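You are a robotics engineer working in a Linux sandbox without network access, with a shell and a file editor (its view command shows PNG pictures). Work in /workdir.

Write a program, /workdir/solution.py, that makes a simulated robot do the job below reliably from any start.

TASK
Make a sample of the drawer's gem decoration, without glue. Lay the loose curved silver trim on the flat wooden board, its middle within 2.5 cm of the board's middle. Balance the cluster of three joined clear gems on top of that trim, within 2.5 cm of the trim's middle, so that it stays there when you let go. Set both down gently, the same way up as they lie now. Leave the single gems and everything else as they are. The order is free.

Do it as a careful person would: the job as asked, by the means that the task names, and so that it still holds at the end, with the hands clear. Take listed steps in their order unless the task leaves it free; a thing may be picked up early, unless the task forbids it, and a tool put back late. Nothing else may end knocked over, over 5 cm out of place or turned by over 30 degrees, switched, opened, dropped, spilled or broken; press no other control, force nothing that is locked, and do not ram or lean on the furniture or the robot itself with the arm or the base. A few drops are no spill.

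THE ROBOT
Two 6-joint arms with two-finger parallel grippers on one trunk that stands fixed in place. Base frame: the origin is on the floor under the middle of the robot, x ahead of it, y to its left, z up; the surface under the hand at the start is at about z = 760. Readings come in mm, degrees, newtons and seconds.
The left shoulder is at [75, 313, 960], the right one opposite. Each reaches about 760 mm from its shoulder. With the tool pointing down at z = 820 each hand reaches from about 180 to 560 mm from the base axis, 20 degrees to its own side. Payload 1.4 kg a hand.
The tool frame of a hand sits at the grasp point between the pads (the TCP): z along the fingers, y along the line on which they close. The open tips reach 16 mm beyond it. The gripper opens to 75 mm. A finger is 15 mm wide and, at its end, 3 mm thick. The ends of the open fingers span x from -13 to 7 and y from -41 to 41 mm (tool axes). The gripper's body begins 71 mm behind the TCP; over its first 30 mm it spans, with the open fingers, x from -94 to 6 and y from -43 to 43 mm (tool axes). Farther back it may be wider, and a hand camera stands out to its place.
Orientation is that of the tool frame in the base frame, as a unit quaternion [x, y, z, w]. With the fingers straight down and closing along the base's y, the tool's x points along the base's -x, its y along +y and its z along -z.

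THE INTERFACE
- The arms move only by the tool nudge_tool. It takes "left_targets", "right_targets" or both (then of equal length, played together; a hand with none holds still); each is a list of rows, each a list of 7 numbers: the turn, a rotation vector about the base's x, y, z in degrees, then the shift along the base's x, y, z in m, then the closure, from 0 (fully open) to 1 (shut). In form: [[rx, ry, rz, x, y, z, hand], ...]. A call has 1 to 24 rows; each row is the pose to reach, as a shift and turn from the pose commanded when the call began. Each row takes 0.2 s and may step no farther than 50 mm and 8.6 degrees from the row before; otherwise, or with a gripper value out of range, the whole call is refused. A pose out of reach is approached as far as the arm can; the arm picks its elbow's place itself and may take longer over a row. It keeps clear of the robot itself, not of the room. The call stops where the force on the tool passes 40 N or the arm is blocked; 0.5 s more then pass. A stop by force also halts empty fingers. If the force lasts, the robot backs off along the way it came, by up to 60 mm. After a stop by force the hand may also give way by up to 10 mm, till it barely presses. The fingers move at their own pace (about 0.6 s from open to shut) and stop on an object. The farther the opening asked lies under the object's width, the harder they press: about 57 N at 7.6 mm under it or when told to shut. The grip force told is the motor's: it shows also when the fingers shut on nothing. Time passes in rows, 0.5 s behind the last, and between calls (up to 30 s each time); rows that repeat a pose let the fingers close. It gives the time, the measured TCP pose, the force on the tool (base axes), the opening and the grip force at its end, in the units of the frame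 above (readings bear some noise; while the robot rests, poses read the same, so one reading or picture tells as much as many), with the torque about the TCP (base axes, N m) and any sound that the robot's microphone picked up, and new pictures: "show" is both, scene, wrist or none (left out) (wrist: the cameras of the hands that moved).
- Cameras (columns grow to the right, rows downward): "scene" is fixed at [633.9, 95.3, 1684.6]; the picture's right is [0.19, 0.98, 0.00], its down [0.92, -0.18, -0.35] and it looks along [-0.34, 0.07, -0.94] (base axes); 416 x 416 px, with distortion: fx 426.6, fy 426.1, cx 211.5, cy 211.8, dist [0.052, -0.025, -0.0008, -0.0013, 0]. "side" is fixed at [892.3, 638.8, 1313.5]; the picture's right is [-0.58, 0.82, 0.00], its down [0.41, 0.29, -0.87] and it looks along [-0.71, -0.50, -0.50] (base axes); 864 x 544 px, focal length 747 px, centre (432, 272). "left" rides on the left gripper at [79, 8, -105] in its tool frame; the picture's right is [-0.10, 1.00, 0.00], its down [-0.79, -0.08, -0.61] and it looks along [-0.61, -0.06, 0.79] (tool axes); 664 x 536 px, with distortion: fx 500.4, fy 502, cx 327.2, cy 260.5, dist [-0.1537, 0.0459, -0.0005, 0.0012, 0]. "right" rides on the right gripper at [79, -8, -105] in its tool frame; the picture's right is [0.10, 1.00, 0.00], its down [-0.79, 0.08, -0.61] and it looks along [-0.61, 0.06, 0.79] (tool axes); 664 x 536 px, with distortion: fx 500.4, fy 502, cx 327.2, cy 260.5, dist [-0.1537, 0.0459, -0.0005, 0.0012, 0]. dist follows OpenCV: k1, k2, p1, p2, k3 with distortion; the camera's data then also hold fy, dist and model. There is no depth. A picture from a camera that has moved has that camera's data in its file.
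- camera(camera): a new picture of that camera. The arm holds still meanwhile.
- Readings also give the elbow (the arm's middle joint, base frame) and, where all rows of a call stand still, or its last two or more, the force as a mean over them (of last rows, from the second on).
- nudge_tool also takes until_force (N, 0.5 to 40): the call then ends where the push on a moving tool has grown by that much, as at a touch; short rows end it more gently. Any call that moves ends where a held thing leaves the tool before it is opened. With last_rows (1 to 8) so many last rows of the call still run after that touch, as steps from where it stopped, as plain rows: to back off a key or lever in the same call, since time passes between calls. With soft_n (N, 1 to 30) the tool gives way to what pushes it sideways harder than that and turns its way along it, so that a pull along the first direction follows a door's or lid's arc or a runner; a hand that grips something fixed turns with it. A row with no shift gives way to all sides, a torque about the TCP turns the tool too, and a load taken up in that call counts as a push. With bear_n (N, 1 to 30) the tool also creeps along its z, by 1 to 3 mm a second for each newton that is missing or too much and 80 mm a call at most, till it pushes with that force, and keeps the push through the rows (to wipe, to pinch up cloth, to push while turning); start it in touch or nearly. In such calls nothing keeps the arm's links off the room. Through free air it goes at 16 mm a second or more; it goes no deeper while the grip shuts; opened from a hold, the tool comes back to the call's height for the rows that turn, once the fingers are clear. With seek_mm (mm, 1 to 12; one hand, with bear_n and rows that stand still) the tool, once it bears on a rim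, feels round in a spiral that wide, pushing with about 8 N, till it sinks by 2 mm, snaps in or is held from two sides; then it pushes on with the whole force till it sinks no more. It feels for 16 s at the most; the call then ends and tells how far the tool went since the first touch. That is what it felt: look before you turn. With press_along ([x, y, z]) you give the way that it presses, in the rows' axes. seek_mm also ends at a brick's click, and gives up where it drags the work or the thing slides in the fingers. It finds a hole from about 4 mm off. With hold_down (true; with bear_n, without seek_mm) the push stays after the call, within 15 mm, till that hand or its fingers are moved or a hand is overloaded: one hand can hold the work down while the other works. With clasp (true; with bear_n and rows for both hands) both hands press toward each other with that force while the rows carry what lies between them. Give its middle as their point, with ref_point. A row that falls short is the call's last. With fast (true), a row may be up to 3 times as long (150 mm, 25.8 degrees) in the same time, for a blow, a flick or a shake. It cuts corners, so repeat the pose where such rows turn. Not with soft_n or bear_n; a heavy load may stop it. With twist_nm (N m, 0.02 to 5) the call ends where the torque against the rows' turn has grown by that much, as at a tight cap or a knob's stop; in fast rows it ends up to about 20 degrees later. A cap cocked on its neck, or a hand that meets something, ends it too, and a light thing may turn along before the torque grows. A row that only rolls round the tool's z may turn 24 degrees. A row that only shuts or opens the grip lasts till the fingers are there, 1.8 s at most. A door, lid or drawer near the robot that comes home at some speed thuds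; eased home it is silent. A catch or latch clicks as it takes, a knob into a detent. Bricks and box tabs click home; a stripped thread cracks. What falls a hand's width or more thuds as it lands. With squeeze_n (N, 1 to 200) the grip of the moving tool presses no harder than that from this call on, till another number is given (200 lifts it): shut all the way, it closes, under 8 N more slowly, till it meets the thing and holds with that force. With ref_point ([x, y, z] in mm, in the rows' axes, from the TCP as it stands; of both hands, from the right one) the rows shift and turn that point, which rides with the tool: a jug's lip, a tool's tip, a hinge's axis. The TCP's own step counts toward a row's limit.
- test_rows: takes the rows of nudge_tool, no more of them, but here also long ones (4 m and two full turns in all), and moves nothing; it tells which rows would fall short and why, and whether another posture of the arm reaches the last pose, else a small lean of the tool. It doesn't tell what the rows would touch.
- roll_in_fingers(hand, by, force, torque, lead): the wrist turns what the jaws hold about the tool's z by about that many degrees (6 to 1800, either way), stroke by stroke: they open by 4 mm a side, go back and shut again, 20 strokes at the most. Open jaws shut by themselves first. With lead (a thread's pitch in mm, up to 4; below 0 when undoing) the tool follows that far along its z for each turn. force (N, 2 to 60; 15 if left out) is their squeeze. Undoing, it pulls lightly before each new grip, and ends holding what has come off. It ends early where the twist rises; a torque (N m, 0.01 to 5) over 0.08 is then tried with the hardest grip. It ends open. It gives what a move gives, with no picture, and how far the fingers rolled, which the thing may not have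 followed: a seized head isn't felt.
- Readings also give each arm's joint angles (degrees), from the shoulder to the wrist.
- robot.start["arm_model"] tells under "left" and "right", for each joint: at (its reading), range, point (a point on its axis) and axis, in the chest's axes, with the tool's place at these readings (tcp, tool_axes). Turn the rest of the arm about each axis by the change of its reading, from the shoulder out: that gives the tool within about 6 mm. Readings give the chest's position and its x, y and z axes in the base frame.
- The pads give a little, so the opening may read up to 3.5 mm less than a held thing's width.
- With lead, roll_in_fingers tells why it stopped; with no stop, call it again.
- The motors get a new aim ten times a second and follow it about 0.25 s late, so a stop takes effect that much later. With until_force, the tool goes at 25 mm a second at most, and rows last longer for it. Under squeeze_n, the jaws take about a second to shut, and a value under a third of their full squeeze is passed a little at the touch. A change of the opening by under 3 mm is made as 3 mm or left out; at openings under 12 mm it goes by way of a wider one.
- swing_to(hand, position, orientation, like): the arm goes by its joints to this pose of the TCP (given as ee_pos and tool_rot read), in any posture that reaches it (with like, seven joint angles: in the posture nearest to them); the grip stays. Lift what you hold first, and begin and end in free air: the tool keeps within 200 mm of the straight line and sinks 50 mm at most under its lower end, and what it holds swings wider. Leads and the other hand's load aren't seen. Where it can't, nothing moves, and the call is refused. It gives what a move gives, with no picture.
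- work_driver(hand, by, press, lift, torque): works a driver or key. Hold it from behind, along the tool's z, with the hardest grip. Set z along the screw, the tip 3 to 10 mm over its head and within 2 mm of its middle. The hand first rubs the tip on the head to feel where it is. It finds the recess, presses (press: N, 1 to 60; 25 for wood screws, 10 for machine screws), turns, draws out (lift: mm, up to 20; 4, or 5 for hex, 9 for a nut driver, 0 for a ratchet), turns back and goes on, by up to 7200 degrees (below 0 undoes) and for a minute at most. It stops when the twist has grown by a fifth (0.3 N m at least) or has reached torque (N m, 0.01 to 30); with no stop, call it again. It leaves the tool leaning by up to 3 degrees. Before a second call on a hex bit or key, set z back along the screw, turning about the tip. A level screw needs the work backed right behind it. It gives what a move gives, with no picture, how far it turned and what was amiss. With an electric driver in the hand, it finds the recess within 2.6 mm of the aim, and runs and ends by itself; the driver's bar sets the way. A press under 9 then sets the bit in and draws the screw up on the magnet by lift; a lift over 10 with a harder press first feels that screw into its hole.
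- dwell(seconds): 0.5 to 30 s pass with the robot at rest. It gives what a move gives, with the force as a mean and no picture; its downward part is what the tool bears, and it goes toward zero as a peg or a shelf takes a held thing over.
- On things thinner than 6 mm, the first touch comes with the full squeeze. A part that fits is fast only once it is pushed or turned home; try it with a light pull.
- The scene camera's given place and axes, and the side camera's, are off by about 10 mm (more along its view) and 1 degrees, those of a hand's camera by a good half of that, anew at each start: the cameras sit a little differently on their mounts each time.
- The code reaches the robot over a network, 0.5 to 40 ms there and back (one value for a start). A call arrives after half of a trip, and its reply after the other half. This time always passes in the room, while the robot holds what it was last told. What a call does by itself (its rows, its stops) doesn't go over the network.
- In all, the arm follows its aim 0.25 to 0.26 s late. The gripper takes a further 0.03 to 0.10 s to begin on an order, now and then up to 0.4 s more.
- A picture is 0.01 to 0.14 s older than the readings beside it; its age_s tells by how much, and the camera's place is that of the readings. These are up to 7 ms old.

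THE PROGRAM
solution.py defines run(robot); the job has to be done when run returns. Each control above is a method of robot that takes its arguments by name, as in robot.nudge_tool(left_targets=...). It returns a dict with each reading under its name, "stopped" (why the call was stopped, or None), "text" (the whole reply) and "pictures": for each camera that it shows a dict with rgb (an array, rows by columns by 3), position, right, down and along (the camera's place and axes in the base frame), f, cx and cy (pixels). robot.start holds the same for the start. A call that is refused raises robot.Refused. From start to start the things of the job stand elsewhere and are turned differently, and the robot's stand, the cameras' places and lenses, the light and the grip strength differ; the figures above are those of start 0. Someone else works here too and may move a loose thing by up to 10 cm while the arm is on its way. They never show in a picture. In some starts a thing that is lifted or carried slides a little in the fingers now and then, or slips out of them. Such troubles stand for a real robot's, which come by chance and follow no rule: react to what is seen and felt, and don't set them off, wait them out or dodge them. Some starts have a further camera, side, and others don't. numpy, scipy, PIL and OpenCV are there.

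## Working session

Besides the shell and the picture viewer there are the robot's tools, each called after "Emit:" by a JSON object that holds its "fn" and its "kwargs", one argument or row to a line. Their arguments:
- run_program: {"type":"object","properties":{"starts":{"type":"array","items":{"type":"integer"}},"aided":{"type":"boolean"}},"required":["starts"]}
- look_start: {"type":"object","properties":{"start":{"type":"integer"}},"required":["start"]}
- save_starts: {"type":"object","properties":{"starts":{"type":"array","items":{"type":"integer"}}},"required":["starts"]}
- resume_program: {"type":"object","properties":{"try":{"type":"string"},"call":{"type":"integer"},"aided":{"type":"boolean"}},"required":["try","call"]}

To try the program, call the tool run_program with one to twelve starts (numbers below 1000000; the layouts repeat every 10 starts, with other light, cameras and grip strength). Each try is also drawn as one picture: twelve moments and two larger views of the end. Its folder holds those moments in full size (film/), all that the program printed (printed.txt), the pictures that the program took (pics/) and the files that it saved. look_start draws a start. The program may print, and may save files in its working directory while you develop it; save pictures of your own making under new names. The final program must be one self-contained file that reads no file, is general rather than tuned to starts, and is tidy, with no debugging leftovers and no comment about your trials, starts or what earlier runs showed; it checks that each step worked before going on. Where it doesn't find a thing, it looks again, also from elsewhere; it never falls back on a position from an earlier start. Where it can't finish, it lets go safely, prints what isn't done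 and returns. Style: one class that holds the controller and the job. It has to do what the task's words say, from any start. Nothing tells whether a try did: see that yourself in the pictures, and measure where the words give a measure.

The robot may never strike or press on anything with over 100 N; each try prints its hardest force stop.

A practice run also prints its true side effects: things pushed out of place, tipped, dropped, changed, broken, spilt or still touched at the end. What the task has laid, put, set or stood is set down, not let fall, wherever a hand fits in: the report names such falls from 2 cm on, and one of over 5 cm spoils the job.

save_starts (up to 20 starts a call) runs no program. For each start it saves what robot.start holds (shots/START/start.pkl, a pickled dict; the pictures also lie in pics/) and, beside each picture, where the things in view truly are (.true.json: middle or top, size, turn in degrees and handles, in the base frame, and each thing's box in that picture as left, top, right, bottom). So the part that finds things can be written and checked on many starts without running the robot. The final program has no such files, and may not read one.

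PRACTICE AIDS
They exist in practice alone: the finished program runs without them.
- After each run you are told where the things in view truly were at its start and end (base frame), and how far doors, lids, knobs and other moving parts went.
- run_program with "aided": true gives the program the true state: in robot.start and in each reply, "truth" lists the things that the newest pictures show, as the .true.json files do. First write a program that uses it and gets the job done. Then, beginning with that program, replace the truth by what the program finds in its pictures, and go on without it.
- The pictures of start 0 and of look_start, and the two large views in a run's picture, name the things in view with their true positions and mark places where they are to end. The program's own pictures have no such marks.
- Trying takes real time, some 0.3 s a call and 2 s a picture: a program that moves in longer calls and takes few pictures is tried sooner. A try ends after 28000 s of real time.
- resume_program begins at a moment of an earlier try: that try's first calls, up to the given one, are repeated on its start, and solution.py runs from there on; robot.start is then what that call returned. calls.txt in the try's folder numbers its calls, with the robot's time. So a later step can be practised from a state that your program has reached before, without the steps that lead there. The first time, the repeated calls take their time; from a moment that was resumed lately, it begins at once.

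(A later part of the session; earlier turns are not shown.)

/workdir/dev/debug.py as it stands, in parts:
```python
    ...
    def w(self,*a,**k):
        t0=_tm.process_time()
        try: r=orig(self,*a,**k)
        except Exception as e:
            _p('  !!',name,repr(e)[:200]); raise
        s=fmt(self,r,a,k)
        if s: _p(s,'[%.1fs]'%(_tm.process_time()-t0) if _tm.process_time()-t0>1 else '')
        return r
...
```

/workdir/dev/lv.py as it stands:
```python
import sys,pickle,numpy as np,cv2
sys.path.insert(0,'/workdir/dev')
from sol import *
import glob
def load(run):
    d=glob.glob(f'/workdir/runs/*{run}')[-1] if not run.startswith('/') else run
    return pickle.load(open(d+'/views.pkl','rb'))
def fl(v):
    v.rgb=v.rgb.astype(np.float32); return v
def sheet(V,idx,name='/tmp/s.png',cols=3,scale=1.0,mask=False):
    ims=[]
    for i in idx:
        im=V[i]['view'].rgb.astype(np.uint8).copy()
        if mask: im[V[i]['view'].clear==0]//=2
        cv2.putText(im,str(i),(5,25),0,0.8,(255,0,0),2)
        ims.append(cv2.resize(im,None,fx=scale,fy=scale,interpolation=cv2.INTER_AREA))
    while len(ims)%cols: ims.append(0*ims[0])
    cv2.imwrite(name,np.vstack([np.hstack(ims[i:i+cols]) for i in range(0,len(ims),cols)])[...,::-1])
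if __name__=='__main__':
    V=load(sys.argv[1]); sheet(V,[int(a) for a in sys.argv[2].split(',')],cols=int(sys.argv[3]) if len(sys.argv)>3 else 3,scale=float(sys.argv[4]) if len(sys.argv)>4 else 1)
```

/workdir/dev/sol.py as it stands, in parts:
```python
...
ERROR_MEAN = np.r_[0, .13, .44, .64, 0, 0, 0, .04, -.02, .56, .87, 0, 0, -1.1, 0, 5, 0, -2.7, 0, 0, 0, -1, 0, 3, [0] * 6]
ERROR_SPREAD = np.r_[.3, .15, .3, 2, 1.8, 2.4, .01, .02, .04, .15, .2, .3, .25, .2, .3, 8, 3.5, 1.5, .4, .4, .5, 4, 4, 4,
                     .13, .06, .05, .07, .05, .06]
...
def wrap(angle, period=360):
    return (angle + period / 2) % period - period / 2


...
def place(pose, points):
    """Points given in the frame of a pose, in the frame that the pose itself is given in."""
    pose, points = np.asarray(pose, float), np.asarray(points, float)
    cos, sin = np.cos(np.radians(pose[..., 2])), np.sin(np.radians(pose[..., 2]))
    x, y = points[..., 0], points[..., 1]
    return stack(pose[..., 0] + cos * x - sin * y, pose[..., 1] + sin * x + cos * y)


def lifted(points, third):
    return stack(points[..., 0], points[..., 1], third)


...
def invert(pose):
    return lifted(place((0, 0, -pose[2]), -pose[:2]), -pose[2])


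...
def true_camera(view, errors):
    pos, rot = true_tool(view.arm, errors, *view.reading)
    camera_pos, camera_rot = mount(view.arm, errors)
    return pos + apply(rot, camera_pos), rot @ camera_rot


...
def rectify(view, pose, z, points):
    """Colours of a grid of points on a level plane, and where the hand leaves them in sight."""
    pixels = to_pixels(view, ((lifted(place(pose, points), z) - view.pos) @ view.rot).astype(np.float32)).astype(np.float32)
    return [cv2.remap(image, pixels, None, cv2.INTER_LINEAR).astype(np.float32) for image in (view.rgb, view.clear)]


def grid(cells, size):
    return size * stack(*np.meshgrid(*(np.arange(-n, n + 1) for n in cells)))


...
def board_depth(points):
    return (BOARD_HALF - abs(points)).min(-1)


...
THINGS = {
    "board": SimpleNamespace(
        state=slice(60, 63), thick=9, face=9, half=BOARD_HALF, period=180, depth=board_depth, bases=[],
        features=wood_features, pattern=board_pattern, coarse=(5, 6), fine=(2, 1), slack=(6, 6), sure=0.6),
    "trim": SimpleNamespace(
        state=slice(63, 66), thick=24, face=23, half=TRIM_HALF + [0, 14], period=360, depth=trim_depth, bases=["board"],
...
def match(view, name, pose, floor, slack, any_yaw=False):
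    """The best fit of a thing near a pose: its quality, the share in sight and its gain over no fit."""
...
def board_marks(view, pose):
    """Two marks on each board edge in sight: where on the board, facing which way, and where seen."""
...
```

```bash
cd /workdir; grep -v 'match\|learn' runs/010_start31/trace.txt | awk '/PLAN cluster/{n++} n>=2 && n<=3' | cut -c1-200 | head -70
```

```text
PLAN cluster left grasp=[0.  3.5 0. ] lean=20.0 spot=None [1.8s]
  c123 t=353.7 l rows=5 d=[ 14.2 -15.3 -20.5] st=[ 331.6 -122.9  848.   -57.    11.     0.3] w=75.0 g=0.1 F=[-3.8, 5.9, -1.3] q3=42.6 
 moved goal=[ 334.  -121.9  838.   -56.    10.     0. ] off=[-2.5 -1.  10.  -0.9  1.   0.3] 
  c124 t=355.1 l rows=1 d=[0. 0. 0.] st=[ 331.7 -122.9  848.   -57.    11.     0.3] w=75.0 g=0.0 F=[-3.6, 5.9, -0.8] q3=42.6 
LOOK 28 
 locate cluster True pose=[ 360.8 -165.7  -55.7] floor=760.0 err=[13.1 17.5 -2.7] z=763.0 tilt=0 [1.5s]
  c125 t=358.8 l rows=7 d=[ 31.3 -41.3 -59.4] st=[ 364.  -165.1  791.1  -55.4   19.9   -0.1] w=56.1 g=0.0 F=[-3.6, 5.0, 0.7] q3=44.7 
 moved goal=[ 363.7 -163.7  788.   -55.7   20.     0. ] off=[ 0.3 -1.4  3.1  0.4 -0.1 -0.1] 
  c126 t=360.1 l rows=1 d=[0. 0. 0.] st=[ 364.1 -165.1  791.   -55.4   19.9   -0.1] w=56.1 g=0.1 F=[-3.3, 3.6, -0.3] q3=44.7 
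LOOK 29 
 locate cluster True pose=[ 359.  -165.8  -57.9] floor=760.0 err=[11.4 17.3 -4.9] z=763.0 tilt=0 [1.4s]
  c127 t=363.2 l rows=4 d=[ -3.9  -0.6 -21.4] st=[ 363.4 -162.7  768.4  -57.4   20.     0.1] w=56.1 g=0.0 F=[0.7, -1.8, 1.1] q3=49.6 
 moved goal=[ 362.  -164.   770.6  -57.9   20.     0. ] off=[ 1.4  1.3 -2.2  0.5  0.   0.1] 
  c128 t=364.6 l rows=3 d=[-1.4 -1.3 -2.4] st=[ 363.5 -164.5  766.8  -57.9   20.4    0.2] w=56.1 g=0.0 F=[0.7, -1.1, 1.4] q3=49.7 
  c129 t=365.6 l rows=1 d=[ 0.   0.  -2.5] st=[ 363.4 -163.8  764.4  -57.9   20.4    0.2] w=56.1 g=0.0 F=[-0.4, -1.6, 0.8] q3=50.2 
  c130 t=366.5 l rows=1 d=[ 0.   0.  -2.5] st=[ 364.3 -164.5  764.5  -57.9   20.6    0.2] w=56.1 g=0.1 F=[0.4, -0.1, 0.9] q3=50.2 
  c131 t=367.5 l rows=1 d=[ 0.   0.  -2.5] st=[ 363.9 -164.6  761.4  -57.9   20.5    0.2] w=56.1 g=0.1 F=[0.7, -1.1, 1.5] q3=50.5 
  c132 t=368.4 l rows=1 d=[ 0.   0.  -2.5] st=[ 364.5 -164.9  759.4  -57.9   20.6    0.2] w=56.1 g=0.0 F=[-3.0, 3.2, 2.0] q3=50.5 
  c133 t=369.4 l rows=1 d=[ 0.   0.  -2.5] st=[ 364.6 -164.8  759.3  -57.8   20.6    0.2] w=55.8 g=0.2 F=[-2.7, 2.9, 3.5] q3=50.6 
  c134 t=370.3 l rows=1 d=[ 0.   0.  -2.5] st=[ 364.7 -164.8  759.2  -57.8   20.6    0.2] w=55.8 g=0.0 F=[-1.9, 3.2, 2.7] q3=50.6 
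  c135 t=371.3 l rows=1 d=[ 0.   0.  -2.5] st=[ 364.7 -164.8  759.1  -57.8   20.6    0.2] w=55.8 g=0.1 F=[-1.3, 2.0, 4.5] q3=50.6 
  c136 t=372.2 l rows=1 d=[0. 0. 3.] st=[ 364.7 -164.8  759.2  -57.8   20.6    0.2] w=55.8 g=0.1 F=[-1.9, 1.7, 3.1] q3=50.6 
 touched goal=[ 362.  -164.   763.6  -57.9   20.     0. ] off=[ 2.7 -0.9 -4.4  0.1  0.6  0.2] 
  c137 t=377.2 l rows=1 d=[0. 0. 0.] st=[ 362.6 -170.9  761.3  -57.8   21.3   -1.3] w=0.0 g=0.2 F=[-2.2, 2.4, 2.9] q3=49.6 
  !! pick RuntimeError('the fingers have not shut on the cluster')
  c138 t=379.4 l rows=1 d=[0. 0. 0.] st=[ 362.2 -170.4  759.2  -58.    20.9   -0.9] w=55.8 g=0.1 F=[-4.1, 5.5, 2.6] q3=49.2 
  c139 t=381.4 l rows=6 d=[ 0.6  2.3 75.9] st=[ 358.6 -160.8  809.5  -58.1   18.6   -0.4] w=56.1 g=0.0 F=[-1.3, 0.6, -1.9] q3=41.9 
  c140 t=383.0 l rows=4 d=[ 0.2  0.8 25.5] st=[ 359.2 -162.1  839.   -58.1   19.    -0.4] w=56.1 g=0.1 F=[-1.4, 2.7, -1.5] q3=34.9 
  c141 t=385.2 l rows=5 d=[-33.1  51.1  21. ] st=[ 327.9 -110.9  864.   -58.    10.4    0.2] w=75.0 g=0.1 F=[3.9, -5.6, 0.6] q3=45.8 
 moved goal=[ 325.2 -110.1  861.   -57.6   10.     0. ] off=[ 2.7 -0.8  3.  -0.3  0.4  0.2] 
  c142 t=386.6 l rows=1 d=[0. 0. 0.] st=[ 327.9 -110.9  864.1  -58.    10.4    0.2] w=75.0 g=0.0 F=[3.5, -6.0, 0.4] q3=45.8 
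LOOK 30 
 locate board False pose=[303.2 225.4  60.2] floor=760.0 err=[ 9.2 26.4 -3.8] z=764.0 tilt=0 
 locate trim False pose=[313.4 231.9  62.7] floor=769.0 err=[ 4.9 18.5 -5.3] z=781.0 tilt=0 
 locate cluster True pose=[ 366.2 -166.6  -63.7] floor=760.0 err=[12.7 16.8 -4.7] z=763.0 tilt=0 [1.4s]
PLAN cluster left grasp=[0.  3.5 0. ] lean=20.0 spot=None [1.7s]
  c143 t=391.8 l rows=5 d=[ 18.   -8.3 -26. ] st=[ 344.9 -118.7  848.9  -63.4   10.7    0.3] w=75.0 g=0.1 F=[-5.0, 6.5, -0.3] q3=38.0 
 moved goal=[ 345.9 -118.8  838.   -63.7   10.     0. ] off=[-1.   0.1 10.9  0.4  0.7  0.3] 
  c144 t=393.2 l rows=1 d=[0. 0. 0.] st=[ 345.  -118.8  848.6  -63.4   10.7    0.3] w=75.0 g=0.1 F=[-5.3, 5.8, -2.2] q3=37.9 
LOOK 31 
 locate cluster True pose=[ 365.8 -165.3  -63.6] floor=760.0 err=[12.3 18.1 -4.6] z=763.0 tilt=0 [1.1s]
  c145 t=396.5 l rows=7 d=[ 23.2 -45.2 -59.9] st=[ 370.7 -165.7  789.8  -63.6   20.1    0.2] w=56.1 g=0.0 F=[-2.1, 4.9, 1.2] q3=41.8 
 moved goal=[ 368.9 -163.7  788.   -63.6   20.     0. ] off=[ 1.8 -1.9  1.8 -0.   0.1  0.2] 
  c146 t=397.9 l rows=1 d=[0. 0. 0.] st=[ 370.7 -165.7  789.7  -63.6   20.1    0.2] w=56.1 g=0.1 F=[-2.2, 4.3, 0.5] q3=41.8 
LOOK 32 
 locate cluster True pose=[ 364.1 -165.2  -64.4] floor=760.0 err=[10.6 18.2 -5.4] z=763.0 tilt=0 [1.1s]
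  c147 t=400.6 l rows=4 d=[ -4.9   0.4 -19.4] st=[ 368.2 -162.5  767.6  -64.3   19.6   -0. ] w=56.1 g=0.1 F=[1.1, -2.8, 1.0] q3=46.1 
 moved goal=[ 367.3 -163.7  770.6  -64.4   20.     0. ] off=[ 0.9  1.2 -3.   0.1 -0.4 -0. ] 
  c148 t=401.9 l rows=3 d=[-1.  -1.2 -2.5] st=[ 366.7 -163.1  763.8  -64.5   19.7   -0. ] w=56.1 g=0.1 F=[2.0, -2.7, 1.0] q3=47.1 
  c149 t=402.9 l rows=1 d=[ 0.   0.  -2.5] st=[ 367.4 -163.9  763.8  -64.5   20.    -0. ] w=56.1 g=0.1 F=[0.7, -1.8, 1.4] q3=47.1 
  c150 t=403.9 l rows=1 d=[ 0.   0.  -2.5] st=[ 367.5 -163.6  762.5  -64.5   20.    -0. ] w=56.1 g=0.0 F=[0.1, -2.0, 1.6] q3=47.4 
  c151 t=404.8 l rows=1 d=[ 0.   0.  -2.5] st=[ 368.4 -164.7  761.3  -64.4   20.4   -0. ] w=56.1 g=0.0 F=[3.4, -4.4, 0.2] q3=47.7 
  c152 t=405.8 l rows=1 d=[ 0.   0.  -2.5] st=[ 368.1 -164.4  759.3  -64.5   20.4   -0. ] w=56.1 g=0.0 F=[1.2, -1.7, 3.0] q3=48.1 
  c153 t=406.7 l rows=1 d=[ 0.   0.  -2.5] st=[ 367.9 -164.6  759.2  -64.5   20.4   -0. ] w=56.1 g=0.0 F=[-0.9, 1.9, 2.8] q3=48.0 
  c154 t=407.7 l rows=1 d=[ 0.   0.  -2.5] st=[ 367.8 -164.7  759.3  -64.5   20.4    0. ] w=55.8 g=0.0 F=[4.5, -5.4, 5.0] q3=48.1 
  c155 t=408.6 l rows=1 d=[ 0.   0.  -2.5] st=[ 367.9 -164.6  759.   -64.4   20.4   -0. ] w=55.8 g=0.0 F=[4.6, -4.2, 4.9] q3=48.1 
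  c156 t=409.6 l rows=1 d=[0. 0. 3.] st=[ 368.  -164.5  759.1  -64.4   20.4   -0. ] w=55.8 g=0.1 F=[3.6, -4.0, 3.5] q3=48.1 
 touched goal=[ 367.3 -163.7  763.6  -64.4   20.     0. ] off=[ 0.8 -0.8 -4.5  0.   0.4 -0. ] 
  c157 t=414.7 l rows=1 d=[0. 0. 0.] st=[ 364.6 -169.2  761.1  -64.3   21.4   -1.3] w=0.0 g=0.2 F=[-0.8, 0.9, 2.6] q3=49.3 
  !! pick RuntimeError('the fingers have not shut on the cluster')
  c158 t=416.9 l rows=1 d=[0. 0. 0.] st=[ 364.3 -169.4  760.4  -64.6   21.1   -0.6] w=55.8 g=0.0 F=[-4.0, 4.8, 2.3] q3=48.8 
  c159 t=418.9 l rows=6 d=[ 0.6  2.2 74.7] st=[ 360.9 -162.7  811.5  -64.5   18.6   -0.9] w=55.8 g=0.1 F=[0.4, -2.7, -1.4] q3=37.9 
  c160 t=420.5 l rows=4 d=[ 0.2  0.8 23.5] st=[ 362.5 -163.9  840.3  -64.5   19.2   -0.8] w=55.8 g=0.0 F=[-2.0, 2.8, -1.5] q3=30.9 
  c161 t=423.1 l rows=7 d=[-35.   54.1  19.5] st=[ 328.5 -106.3  858.2  -57.5   10.     0.2] w=74.7 g=0.0 F=[4.8, -6.1, 0.2] q3=48.9 
 moved goal=[ 326.6 -108.2  861.   -57.4   10.     0. ] off=[ 1.8  2.  -2.8 -0.2  0.   0.2] 
  c162 t=424.5 l rows=1 d=[0. 0. 0.] st=[ 328.5 -106.3  858.2  -57.5   10.     0.2] w=74.7 g=0.1 F=[3.6, -4.6, -0.4] q3=48.9 
LOOK 33 
 locate board False pose=[303.2 225.4  60.2] floor=760.0 err=[ 9.2 26.4 -3.8] z=764.0 tilt=0 
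 locate trim False pose=[312.2 231.6  62.2] floor=769.0 err=[ 3.7 18.2 -5.8] z=781.0 tilt=0 
 locate cluster True pose=[ 377.1 -166.8  -64. ] floor=760.0 err=[ 9.5 16.5 -6. ] z=763.0 tilt=0 [1.4s]
```

```bash
cd /workdir && grep  'match board\|LOOK' runs/010_start33/trace.txt | cut -c1-100 | head -24;  python dev/lv.py 010_start33 0,1,2,3,4,5 3 0.7
```

```text
LOOK 0 
     match board any fl=760 -> [410.  30.   0.] q=0.00 share=0.00
     match board fine fl=760 -> [410.  30.   0.] q=0.00 share=0.00
LOOK 1 
     match board any fl=760 -> [410.  30.   0.] q=0.00 share=0.00
     match board fine fl=760 -> [410.  30.   0.] q=0.00 share=0.00
LOOK 2 
     match board any fl=760 -> [410.  30.   0.] q=0.00 share=0.00
     match board fine fl=760 -> [410.  30.   0.] q=0.00 share=0.00
LOOK 3 
     match board any fl=760 -> [410.  30.   0.] q=0.00 share=0.00
     match board fine fl=760 -> [410.  30.   0.] q=0.00 share=0.00
LOOK 4 
     match board any fl=760 -> [355. 250.  90.] q=0.86 share=0.45
     match board fine fl=760 -> [355. 250.  91.] q=0.71 share=0.45
LOOK 5 
     match board any fl=760 -> [410.  30.   0.] q=0.00 share=0.00
     match board fine fl=760 -> [410.  30.   0.] q=0.00 share=0.00
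LOOK 6 
     match board any fl=760 -> [410.  30.   0.] q=0.00 share=0.00
     match board fine fl=760 -> [410.  30.   0.] q=0.00 share=0.00
LOOK 7 
     match board any fl=760 -> [330. 220.   0.] q=0.41 share=0.42
     match board fine fl=760 -> [332. 222.   0.] q=0.37 share=0.43
```

View /tmp/s.png

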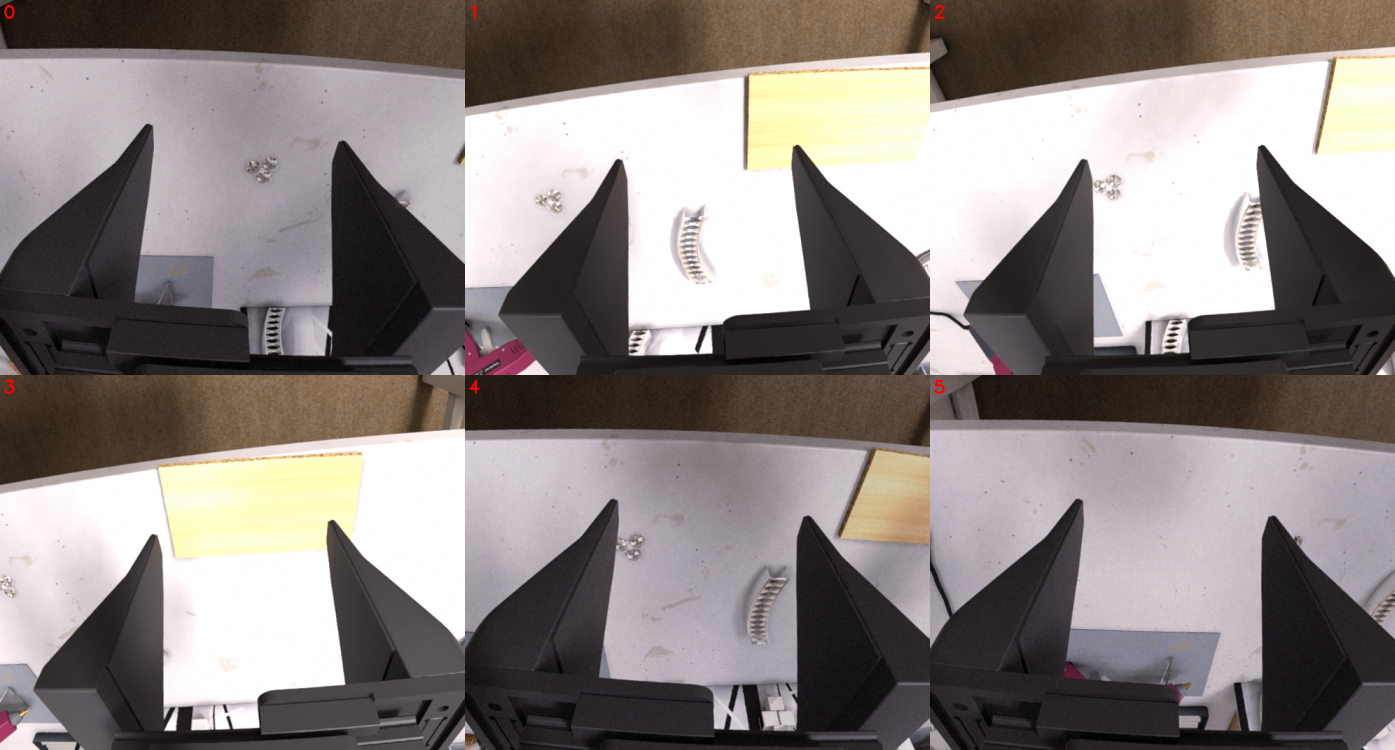

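```bash
cd /workdir && grep -v '^  c\|match\| moved' runs/010_start31/trace.txt | cut -c1-200 | head -100
```

```text
LOOK 0 
 locate board False pose=[0. 0. 0.] floor=None  
 locate trim False pose=[0. 0. 0.] floor=None  [5.8s]
   learn cluster unmoved=False 
 locate cluster True pose=[ 346.9 -182.5  -56. ] floor=760.0 err=[ 4.2 -0.4 -3. ] z=763.0 tilt=0 [2.5s]
LOOK 1 
 locate board False pose=[0. 0. 0.] floor=None  
 locate trim False pose=[0. 0. 0.] floor=None  [4.3s]
LOOK 2 
 locate board False pose=[0. 0. 0.] floor=None  
   learn trim unmoved=False 
 locate trim True pose=[462.6  23.6  -0. ] floor=760.0 err=[ 8.6 14.6 -0. ] z=772.0 tilt=0 [4.3s]
LOOK 3 
 locate board False pose=[0. 0. 0.] floor=None  
LOOK 4 
 locate board False pose=[0. 0. 0.] floor=None  
LOOK 5 
 locate board False pose=[0. 0. 0.] floor=None  
LOOK 6 
 locate board False pose=[0. 0. 0.] floor=None  
LOOK 7 
 locate board False pose=[0. 0. 0.] floor=None  
LOOK 8 
 locate board False pose=[0. 0. 0.] floor=None  
LOOK 9 
 locate board False pose=[0. 0. 0.] floor=None  
LOOK 10 
 locate board False pose=[0. 0. 0.] floor=None  
LOOK 11 
 locate board False pose=[0. 0. 0.] floor=None  
LOOK 12 
 locate board False pose=[0. 0. 0.] floor=None  
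LOOK 13 
 locate board False pose=[0. 0. 0.] floor=None  
LOOK 14 
   learn board unmoved=False 
 locate board True pose=[315.9 224.4  65.2] floor=760.0 err=[21.9 25.4  1.2] z=764.0 tilt=0 
PLAN trim left grasp=[0. 0. 0.] lean=10.0 spot=None [2.6s]
LOOK 15 
 locate board False pose=[315.9 224.4  65.2] floor=760.0 err=[21.9 25.4  1.2] z=764.0 tilt=0 
LOOK 16 
   learn board unmoved=False 
 locate board True pose=[301.9 231.1  61. ] floor=760.0 err=[ 7.9 32.1 -3. ] z=764.0 tilt=0 
LOOK 17 
   learn board unmoved=False 
 locate board True pose=[295.2 237.1  62. ] floor=760.0 err=[ 1.2 38.1 -2. ] z=764.0 tilt=0 
LOOK 18 
   learn board unmoved=False 
 locate board True pose=[296.9 231.7  62. ] floor=760.0 err=[ 2.9 32.7 -2. ] z=764.0 tilt=0 
LOOK 19 
   learn board unmoved=False 
 locate board True pose=[312.7 218.6  64. ] floor=760.0 err=[18.7 19.6  0. ] z=764.0 tilt=0 
CALIBRATED [ 0.   0.3  0.8 -0.8  3.1  0.2  0.   0.1  0.   0.6  0.9 -0.   0.3 -1.  -0.   4.3 -0.1 -5.   0.1 -0.1  0.1  5.7 -1.8 -5.2] [6.1s]
PLAN trim left grasp=[0. 0. 0.] lean=10.0 spot=None [3.1s]
LOOK 20 
   learn trim unmoved=False 
 locate trim True pose=[459.4  28.2   1. ] floor=760.0 err=[ 5.4 19.2  1. ] z=772.0 tilt=0 [4.9s]
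LOOK 21 
   learn trim unmoved=True 
 locate trim True pose=[457.4  26.8  -2.8] floor=760.0 err=[ 3.4 17.8 -2.8] z=772.0 tilt=0 [4.9s]
PICKED True w=27.0 [10.4s]
LOOK 22 
 inhand grasp=[ 3.9 -0.1 -1. ] truth=(array([315.5, 206.5,  69. ]), 799.0, 4) stance=[318.3 216.3 799.2  64.4  10.5  -0.5] [1.2s]
   learn board unmoved=True 
 locate board True pose=[305.9 221.8  64.2] floor=760.0 err=[11.9 22.8  0.2] z=764.0 tilt=0 
 touched goal=[312.2 223.2 779.7  63.2  10.    0. ] off=[-0.2 -0.8  3.6  0.1 -0.3  0.1] 
PUT [2.9s]
LOOK 23 
   learn board unmoved=False 
 locate board True pose=[303.2 225.4  60.2] floor=760.0 err=[ 9.2 26.4 -3.8] z=764.0 tilt=0 
   learn trim unmoved=True 
 locate trim True pose=[316.7 232.3  63. ] floor=769.0 err=[ 8.2 18.9 -5. ] z=781.0 tilt=0 [3.6s]
LOOK 24 
PLAN cluster left grasp=[0.  3.5 0. ] lean=20.0 spot=None [1.4s]
LOOK 25 
   learn cluster unmoved=True 
 locate cluster True pose=[ 353.1 -169.1  -57.3] floor=760.0 err=[10.4 13.1 -4.3] z=763.0 tilt=0 [1.4s]
LOOK 26 
   learn cluster unmoved=True 
 locate cluster True pose=[ 352.6 -167.5  -56.8] floor=760.0 err=[ 9.9 14.6 -3.8] z=763.0 tilt=0 [1.5s]
 touched goal=[ 355.5 -165.6  763.6  -56.8   20.     0. ] off=[ 0.5  0.9 -4.9 -0.   0.  -0. ] 
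  !! pick RuntimeError('the fingers have not shut on the cluster')
LOOK 27 
 locate board False pose=[303.2 225.4  60.2] floor=760.0 err=[ 9.2 26.4 -3.8] z=764.0 tilt=0 
 locate trim False pose=[314.9 232.2  63.6] floor=769.0 err=[ 6.4 18.8 -4.4] z=781.0 tilt=0 
   learn cluster unmoved=True 
 locate cluster True pose=[ 360.6 -166.5  -56. ] floor=760.0 err=[12.9 16.6 -3. ] z=763.0 tilt=0 [1.4s]
PLAN cluster left grasp=[0.  3.5 0. ] lean=20.0 spot=None [1.8s]
LOOK 28 
   learn cluster unmoved=True 
 locate cluster True pose=[ 360.8 -165.7  -55.7] floor=760.0 err=[13.1 17.5 -2.7] z=763.0 tilt=0 [1.5s]
LOOK 29 
   learn cluster unmoved=True 
 locate cluster True pose=[ 359.  -165.8  -57.9] floor=760.0 err=[11.4 17.3 -4.9] z=763.0 tilt=0 [1.4s]
 touched goal=[ 362.  -164.   763.6  -57.9   20.     0. ] off=[ 2.7 -0.9 -4.4  0.1  0.6  0.2] 
  !! pick RuntimeError('the fingers have not shut on the cluster')
LOOK 30 
 locate board False pose=[303.2 225.4  60.2] floor=760.0 err=[ 9.2 26.4 -3.8] z=764.0 tilt=0 
 locate trim False pose=[313.4 231.9  62.7] floor=769.0 err=[ 4.9 18.5 -5.3] z=781.0 tilt=0 
   learn cluster unmoved=True 
```

```bash
cd /workdir && python dev/lv.py 010_start31 1,15,16,17,26,29 3 0.7; cat > dev/a2.py <<'E'
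from lv import *
np.set_printoptions(precision=2,suppress=True,linewidth=200)
for n in range(30,40):
    V=load(f'start{n}')
    done=set()
    for i,e in enumerate(V):
        v=fl(e['view'])
        if v.arm.side in done or e['truth']['board']=='' : continue
        pose=e['truth']['board'][0]
        pts=grid((28,18),5)
        rgb,clear=rectify(v,pose,769,pts)
        d=board_depth(pts)
        a=(d>15)&(clear>0); b=(d<-20)&(clear>0)
        if a.sum()<80 or b.sum()<50: continue
        done.add(v.arm.side)
        print(n,i,v.arm.side,'board',np.median(rgb[a],0),'blue 10/90',np.percentile(rgb[a][:,2],[10,90]),'table',np.median(rgb[b],0))
E
cd dev; python a2.py
```

```text
30 0 right board [233.96 191.75 133.09] blue 10/90 [118.59 151.72] table [204.56 190.   180.  ]
30 1 left board [254.91 243.88 168.06] blue 10/90 [158.11 181.34] table [254.78 254.3  248.75]
31 1 left board [254.72 229.48 157.45] blue 10/90 [146.47 169.14] table [254.71 254.31 243.66]
31 4 right board [233.18 186.89 124.09] blue 10/90 [114.7 139.5] table [216.74 188.53 173.21]
32 0 right board [254.66 232.35 155.52] blue 10/90 [145.04 165.63] table [228.5  217.42 202.89]
32 1 left board [253.09 224.14 150.32] blue 10/90 [132.58 161.43] table [227.44 218.78 202.36]
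33 1 left board [254.84 254.81 208.24] blue 10/90 [186.03 228.88] table [254.03 253.82 253.65]
33 4 right board [195.   158.11 120.98] blue 10/90 [109.91 140.18] table [136.38 126.36 132.76]
34 0 right board [254.87 220.22 154.33] blue 10/90 [144.29 162.21] table [254.11 241.16 231.77]
34 1 left board [246.23 222.97 163.12] blue 10/90 [151.65 175.82] table [231.11 227.43 224.36]
35 0 right board [233.58 192.52 138.35] blue 10/90 [129.2  153.64] table [223.7  219.66 218.6 ]
35 1 left board [234.05 187.18 133.39] blue 10/90 [123.48 152.6 ] table [229.41 218.25 215.02]
36 0 right board [254.5  254.55 200.66] blue 10/90 [182.93 219.68] table [254.22 254.06 254.05]
36 1 left board [238.95 208.34 149.5 ] blue 10/90 [138.08 160.77] table [220.4  220.9  217.85]
37 0 right board [238.74 219.44 160.92] blue 10/90 [148.73 177.  ] table [209.27 208.75 206.22]
37 1 left board [210.19 177.09 132.81] blue 10/90 [120.75 149.92] table [201.45 195.97 197.98]
38 0 right board [252.45 210.24 152.28] blue 10/90 [144.4  161.15] table [242.52 234.67 231.24]
38 1 left board [203.99 161.19 111.49] blue 10/90 [103.9  118.94] table [190.45 178.31 174.08]
39 0 right board [254.67 230.33 164.31] blue 10/90 [153.24 185.81] table [239.16 237.78 232.87]
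39 1 left board [242.29 194.56 132.84] blue 10/90 [122.06 143.55] table [214.63 203.55 193.44]
```

View /tmp/s.png

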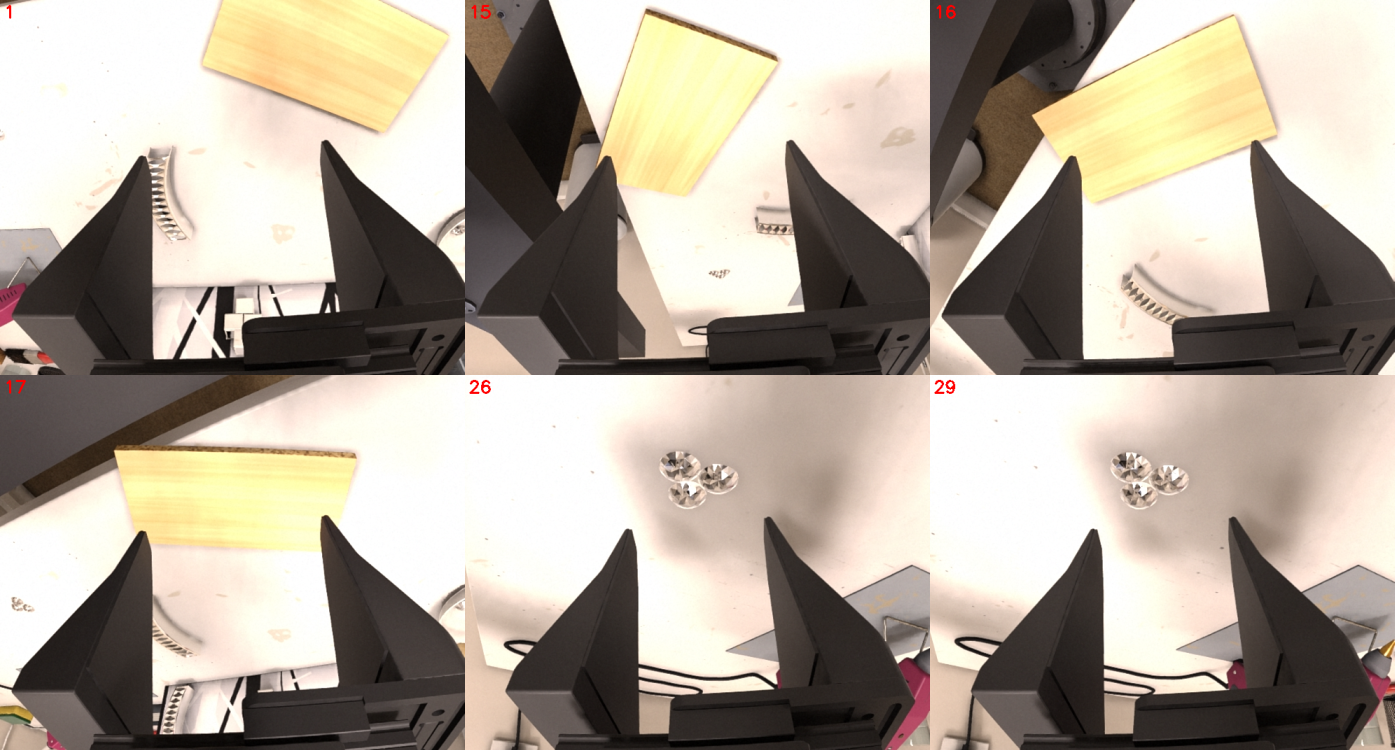

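```bash
cd /workdir && awk '/^LOOK/{n=$2} n==1||n==3||(n>=14&&n<=19)' runs/010_start31/trace.txt | grep 'LOOK\|match board' | cut -c1-100; cat > dev/a3.py <<'E'
from lv import *
np.set_printoptions(precision=2,suppress=True,linewidth=200)
V=load('010_start31')
P=[]
for i in (1,3,14,15,16,17,18,19):
    e=V[i]; v=fl(e['view']); pose=V[1]['truth']['board'][0]
    pts=grid((170,110),1)
    rgb,clear=rectify(v,pose,769,pts)
    rgb[abs(board_depth(pts))<0.6]=(255,0,0)
    rgb[clear==0]*=0.5
    P.append(rgb)
    print(i,e['state'][:24])
cv2.imwrite('/tmp/s.png',np.vstack([np.hstack(P[i:i+4]) for i in range(0,8,4)])[...,::-1].astype('u1'))
E
cd dev; python a3.py
```

```text
LOOK 1 
     match board any fl=760 -> [300. 215.  66.] q=0.90 share=0.78
     match board fine fl=760 -> [300. 215.  65.] q=0.84 share=0.78
LOOK 3 
     match board any fl=760 -> [295. 215.  66.] q=0.51 share=0.84
     match board fine fl=760 -> [295. 215.  65.] q=0.47 share=0.83
LOOK 14 
     match board any fl=760 -> [300. 215.  66.] q=0.74 share=0.97
     match board fine fl=760 -> [301.  212.4  64. ] q=0.69 share=0.97
LOOK 15 
     match board fine fl=760 -> [315.9 224.4  65.2] q=0.00 share=0.00
     match board any fl=760 -> [300.9 249.4  66. ] q=0.59 share=0.91
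     match board fine fl=760 -> [299.3 245.7  65. ] q=0.55 share=0.92
LOOK 16 
     match board fine fl=760 -> [313.1 227.9  63.2] q=0.50 share=0.92
     match board any fl=760 -> [300.9 229.4  60. ] q=0.79 share=0.91
     match board fine fl=760 -> [301.9 231.1  61. ] q=0.74 share=0.92
LOOK 17 
     match board fine fl=760 -> [299.4 234.8  62. ] q=0.65 share=0.87
     match board any fl=760 -> [296.9 236.1  60. ] q=0.73 share=0.88
     match board fine fl=760 -> [295.2 237.1  62. ] q=0.69 share=0.88
LOOK 18 
     match board fine fl=760 -> [296.9 231.7  62. ] q=0.66 share=0.97
     match board any fl=760 -> [295.2 232.1  60. ] q=0.71 share=0.97
     match board fine fl=760 -> [297.9 232.9  61. ] q=0.66 share=0.97
LOOK 19 
     match board fine fl=760 -> [296.9 231.7  62. ] q=0.00 share=0.00
     match board any fl=760 -> [311.9 216.7  66. ] q=0.65 share=1.00
     match board fine fl=760 -> [312.7 218.6  64. ] q=0.61 share=1.00
1 [ 0.    0.13  0.44  0.64  0.    0.    0.    0.04 -0.02  0.56  0.87  0.    0.   -1.1   0.    5.    0.   -2.7   0.05  0.02  0.07  3.42 -1.99 -2.21]
3 [-0.    0.13  0.44  0.64 -0.    0.    0.    0.04 -0.02  0.56  0.87 -0.    0.   -1.1   0.    5.    0.   -2.7   0.05  0.02  0.07  3.42 -1.99 -2.21]
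14 [-0.    0.13  0.44  0.64 -0.    0.    0.    0.04 -0.02  0.56  0.87 -0.    0.   -1.1   0.    5.    0.   -2.7   0.05  0.02  0.07  3.42 -1.99 -2.21]
15 [ 0.01  0.2   0.65 -0.18  3.14  0.07  0.    0.05  0.    0.56  0.88 -0.    0.21 -1.04 -0.01  4.19 -0.11 -4.    0.06 -0.09  0.07  2.5  -2.05  0.27]
16 [ 0.01  0.2   0.65 -0.18  3.14  0.07  0.    0.05  0.    0.56  0.88 -0.    0.21 -1.04 -0.01  4.19 -0.11 -4.    0.06 -0.09  0.07  2.5  -2.05  0.27]
17 [ 0.01  0.2   0.65 -0.18  3.14  0.07  0.    0.05  0.    0.56  0.88 -0.    0.21 -1.04 -0.01  4.19 -0.11 -4.    0.06 -0.09  0.07  2.5  -2.05  0.27]
18 [ 0.01  0.2   0.65 -0.18  3.14  0.07  0.    0.05  0.    0.56  0.88 -0.    0.21 -1.04 -0.01  4.19 -0.11 -4.    0.06 -0.09  0.07  2.5  -2.05  0.27]
19 [ 0.01  0.2   0.65 -0.18  3.14  0.07  0.    0.05  0.    0.56  0.88 -0.    0.21 -1.04 -0.01  4.19 -0.11 -4.    0.06 -0.09  0.07  2.5  -2.05  0.27]
```

View /tmp/s.png

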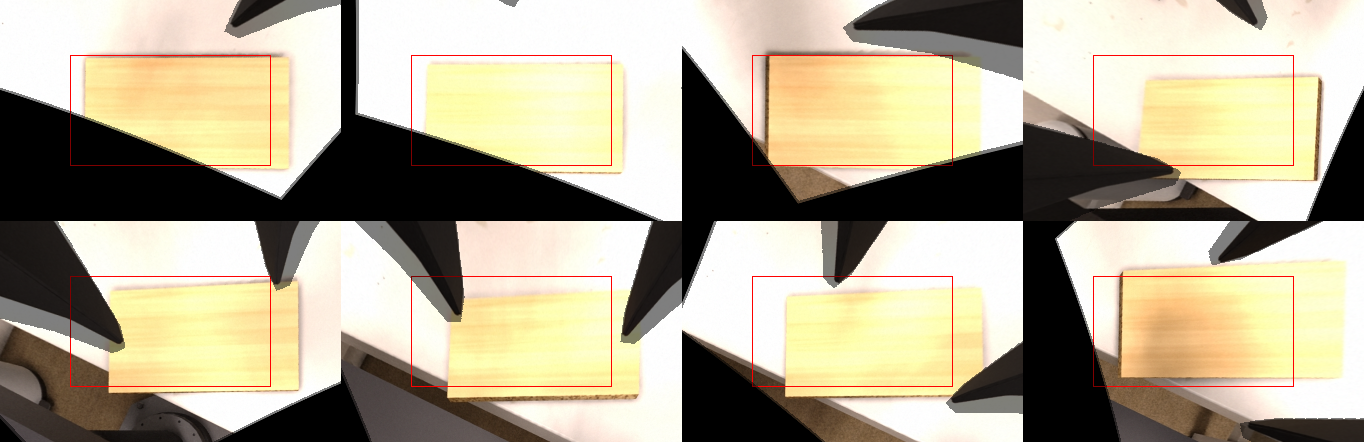

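```bash
cd /workdir && cat > dev/a4.py <<'E'
from lv import *
import sol
from scipy.optimize import least_squares
np.set_printoptions(precision=2,suppress=True,linewidth=200)
def wood(rgb,clear,size):
    y=rgb[...,1]-rgb[...,2]
    bright=(clear>0)&(rgb[...,1]>=0.6*np.percentile(rgb[clear>0,1],90))
    low=np.clip(np.percentile(y[bright],30),-10,18)
    return [1+np.tanh((y-low-20)/10)]
THINGS['board'].features=wood
V=load('010_start31')
tr=V[1]['truth']['board'][0]
idx=(1,3,14,15,16,17,18,19)
err=ERROR_MEAN.copy()
for it in range(3):
    obs=[];P=[]
    for i in idx:
        v=fl(V[i]['view']); v.pos,v.rot=true_camera(v,err)
        f=match(v,'board',tr*[1,1,0],760,(100,100),True); f=match(v,'board',f.pose,760,(6,6))
        m=board_marks(v,f.pose)
        pts=grid((130,85),1)
        rgb,clear=rectify(v,f.pose,769,pts); rgb=rgb.astype('u1').copy()
        if m:
            p,n,s=np.swapaxes(np.array(m,float),0,1)
            if abs(wrap(f.pose[2]-tr[2]))>90: p,n=-p,-n
            obs.append((i,v,p,n,(lifted(s,769)-v.pos)@v.rot))
            for q in place(invert(f.pose),s): cv2.circle(rgb,(int(q[0]+130),int(q[1]+85)),2,(255,0,0),-1)
        P.append(cv2.resize(rgb,None,fx=1.6,fy=1.6))
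        if it==0: print(i,f.pose,round(f.quality,2),round(f.share,2),len(m))
    def parts(x):
        out=[]
        for i,v,p,n,rays in obs:
            pos,rot=true_camera(v,np.r_[x[:24],np.zeros(6)]); w=rays@rot.T; h=pos[:2]+w[:,:2]*(769-pos[2])/w[:,2:]
            out.append(((h-place(x[24:],p))*place(x[24:]*[0,0,1],n)).sum(-1))
        return out
    r=least_squares(lambda x:np.r_[np.concatenate(parts(x))/0.5,(x[:24]-ERROR_MEAN[:24])/ERROR_SPREAD[:24]],np.r_[err[:24],tr],loss='soft_l1')
    err=np.r_[r.x[:24],np.zeros(6)]
    print(r.x, tr)
    if it!=1:
        for o,q in zip(obs,parts(r.x)): print(o[0],q)
    if it==0: cv2.imwrite('/tmp/s.png',np.vstack([np.hstack(P[i:i+4]) for i in range(0,8,4)])[...,::-1])
E
cd dev; python a4.py
```

```text
1 [302.99 216.64  65.  ] 1.04 0.78 6
3 [296.36 217.99  65.  ] 1.01 0.81 6
14 [303.19 217.17  65.  ] 0.98 0.96 8
15 [294.81 210.83  65.  ] 0.96 0.92 8
16 [298.19 212.17  64.  ] 1.0 0.93 8
17 [293.19 217.17  65.  ] 0.99 0.88 8
18 [291.36 217.99  64.  ] 0.99 0.96 8
19 [301.36 217.99  64.  ] 0.96 1.0 8
[  0.     0.19   0.5   -0.81  -2.39  -1.56   0.     0.05  -0.     0.69   0.48   0.     0.22  -1.33  -0.     5.     0.    -1.36   0.54   0.19   0.07   4.26  -0.01  -4.61 298.57 195.27  63.24] [294. 199.  64.]
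1 [-0.28 -0.16  0.22  0.12  0.2   0.45]
3 [ 0.52  0.31 -0.01  0.03  0.95  0.32]
14 [ 0.27  0.03 -0.05  0.32 -0.45 -0.32 -0.45 -0.11]
15 [-0.13 -0.42  0.06 -0.4   0.29 -0.3   0.08 -0.19]
16 [-0.48 -0.09 -0.11  0.63  0.15  0.11 -1.09 -0.23]
17 [ 1.    0.13  0.52 -0.36 -0.36 -0.59  0.14 -0.62]
18 [ 0.2  -0.08  0.56 -0.09 -0.1  -0.03  0.04  0.04]
19 [-0.28 -0.47 -0.41 -0.06  0.22  0.42 -0.05  0.86]
[  0.     0.18   0.5   -0.82  -2.38  -1.54  -0.     0.05   0.     0.69   0.5    0.01   0.19  -1.35  -0.     5.    -0.    -1.35   0.55   0.19   0.07   4.26   0.06  -4.48 298.67 195.19  63.26] [294. 199.  64.]
[  0.     0.18   0.49  -0.82  -2.39  -1.55   0.     0.05   0.     0.7    0.51   0.01   0.19  -1.36  -0.     5.     0.    -1.3    0.55   0.19   0.07   4.3    0.    -4.29 298.74 195.09  63.25] [294. 199.  64.]
1 [-0.35 -0.28  0.29  0.1   0.21  0.46]
3 [ 0.51  0.32  0.05 -0.    0.96  0.35]
14 [ 0.16  0.27 -0.08  0.3  -0.36 -0.28 -0.43 -0.12]
15 [-0.14 -0.39  0.05 -0.35  0.27 -0.27  0.02 -0.13]
16 [-0.44 -0.08 -0.09  0.65  0.13  0.12 -1.04 -0.19]
17 [ 0.98  0.21  0.53 -0.3  -0.38 -0.6   0.19 -0.58]
18 [ 0.21 -0.13  0.56 -0.07 -0.13 -0.08  0.14 -0.13]
19 [-0.27 -0.58 -0.51 -0.03  0.22  0.4  -0.05  0.88]
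```

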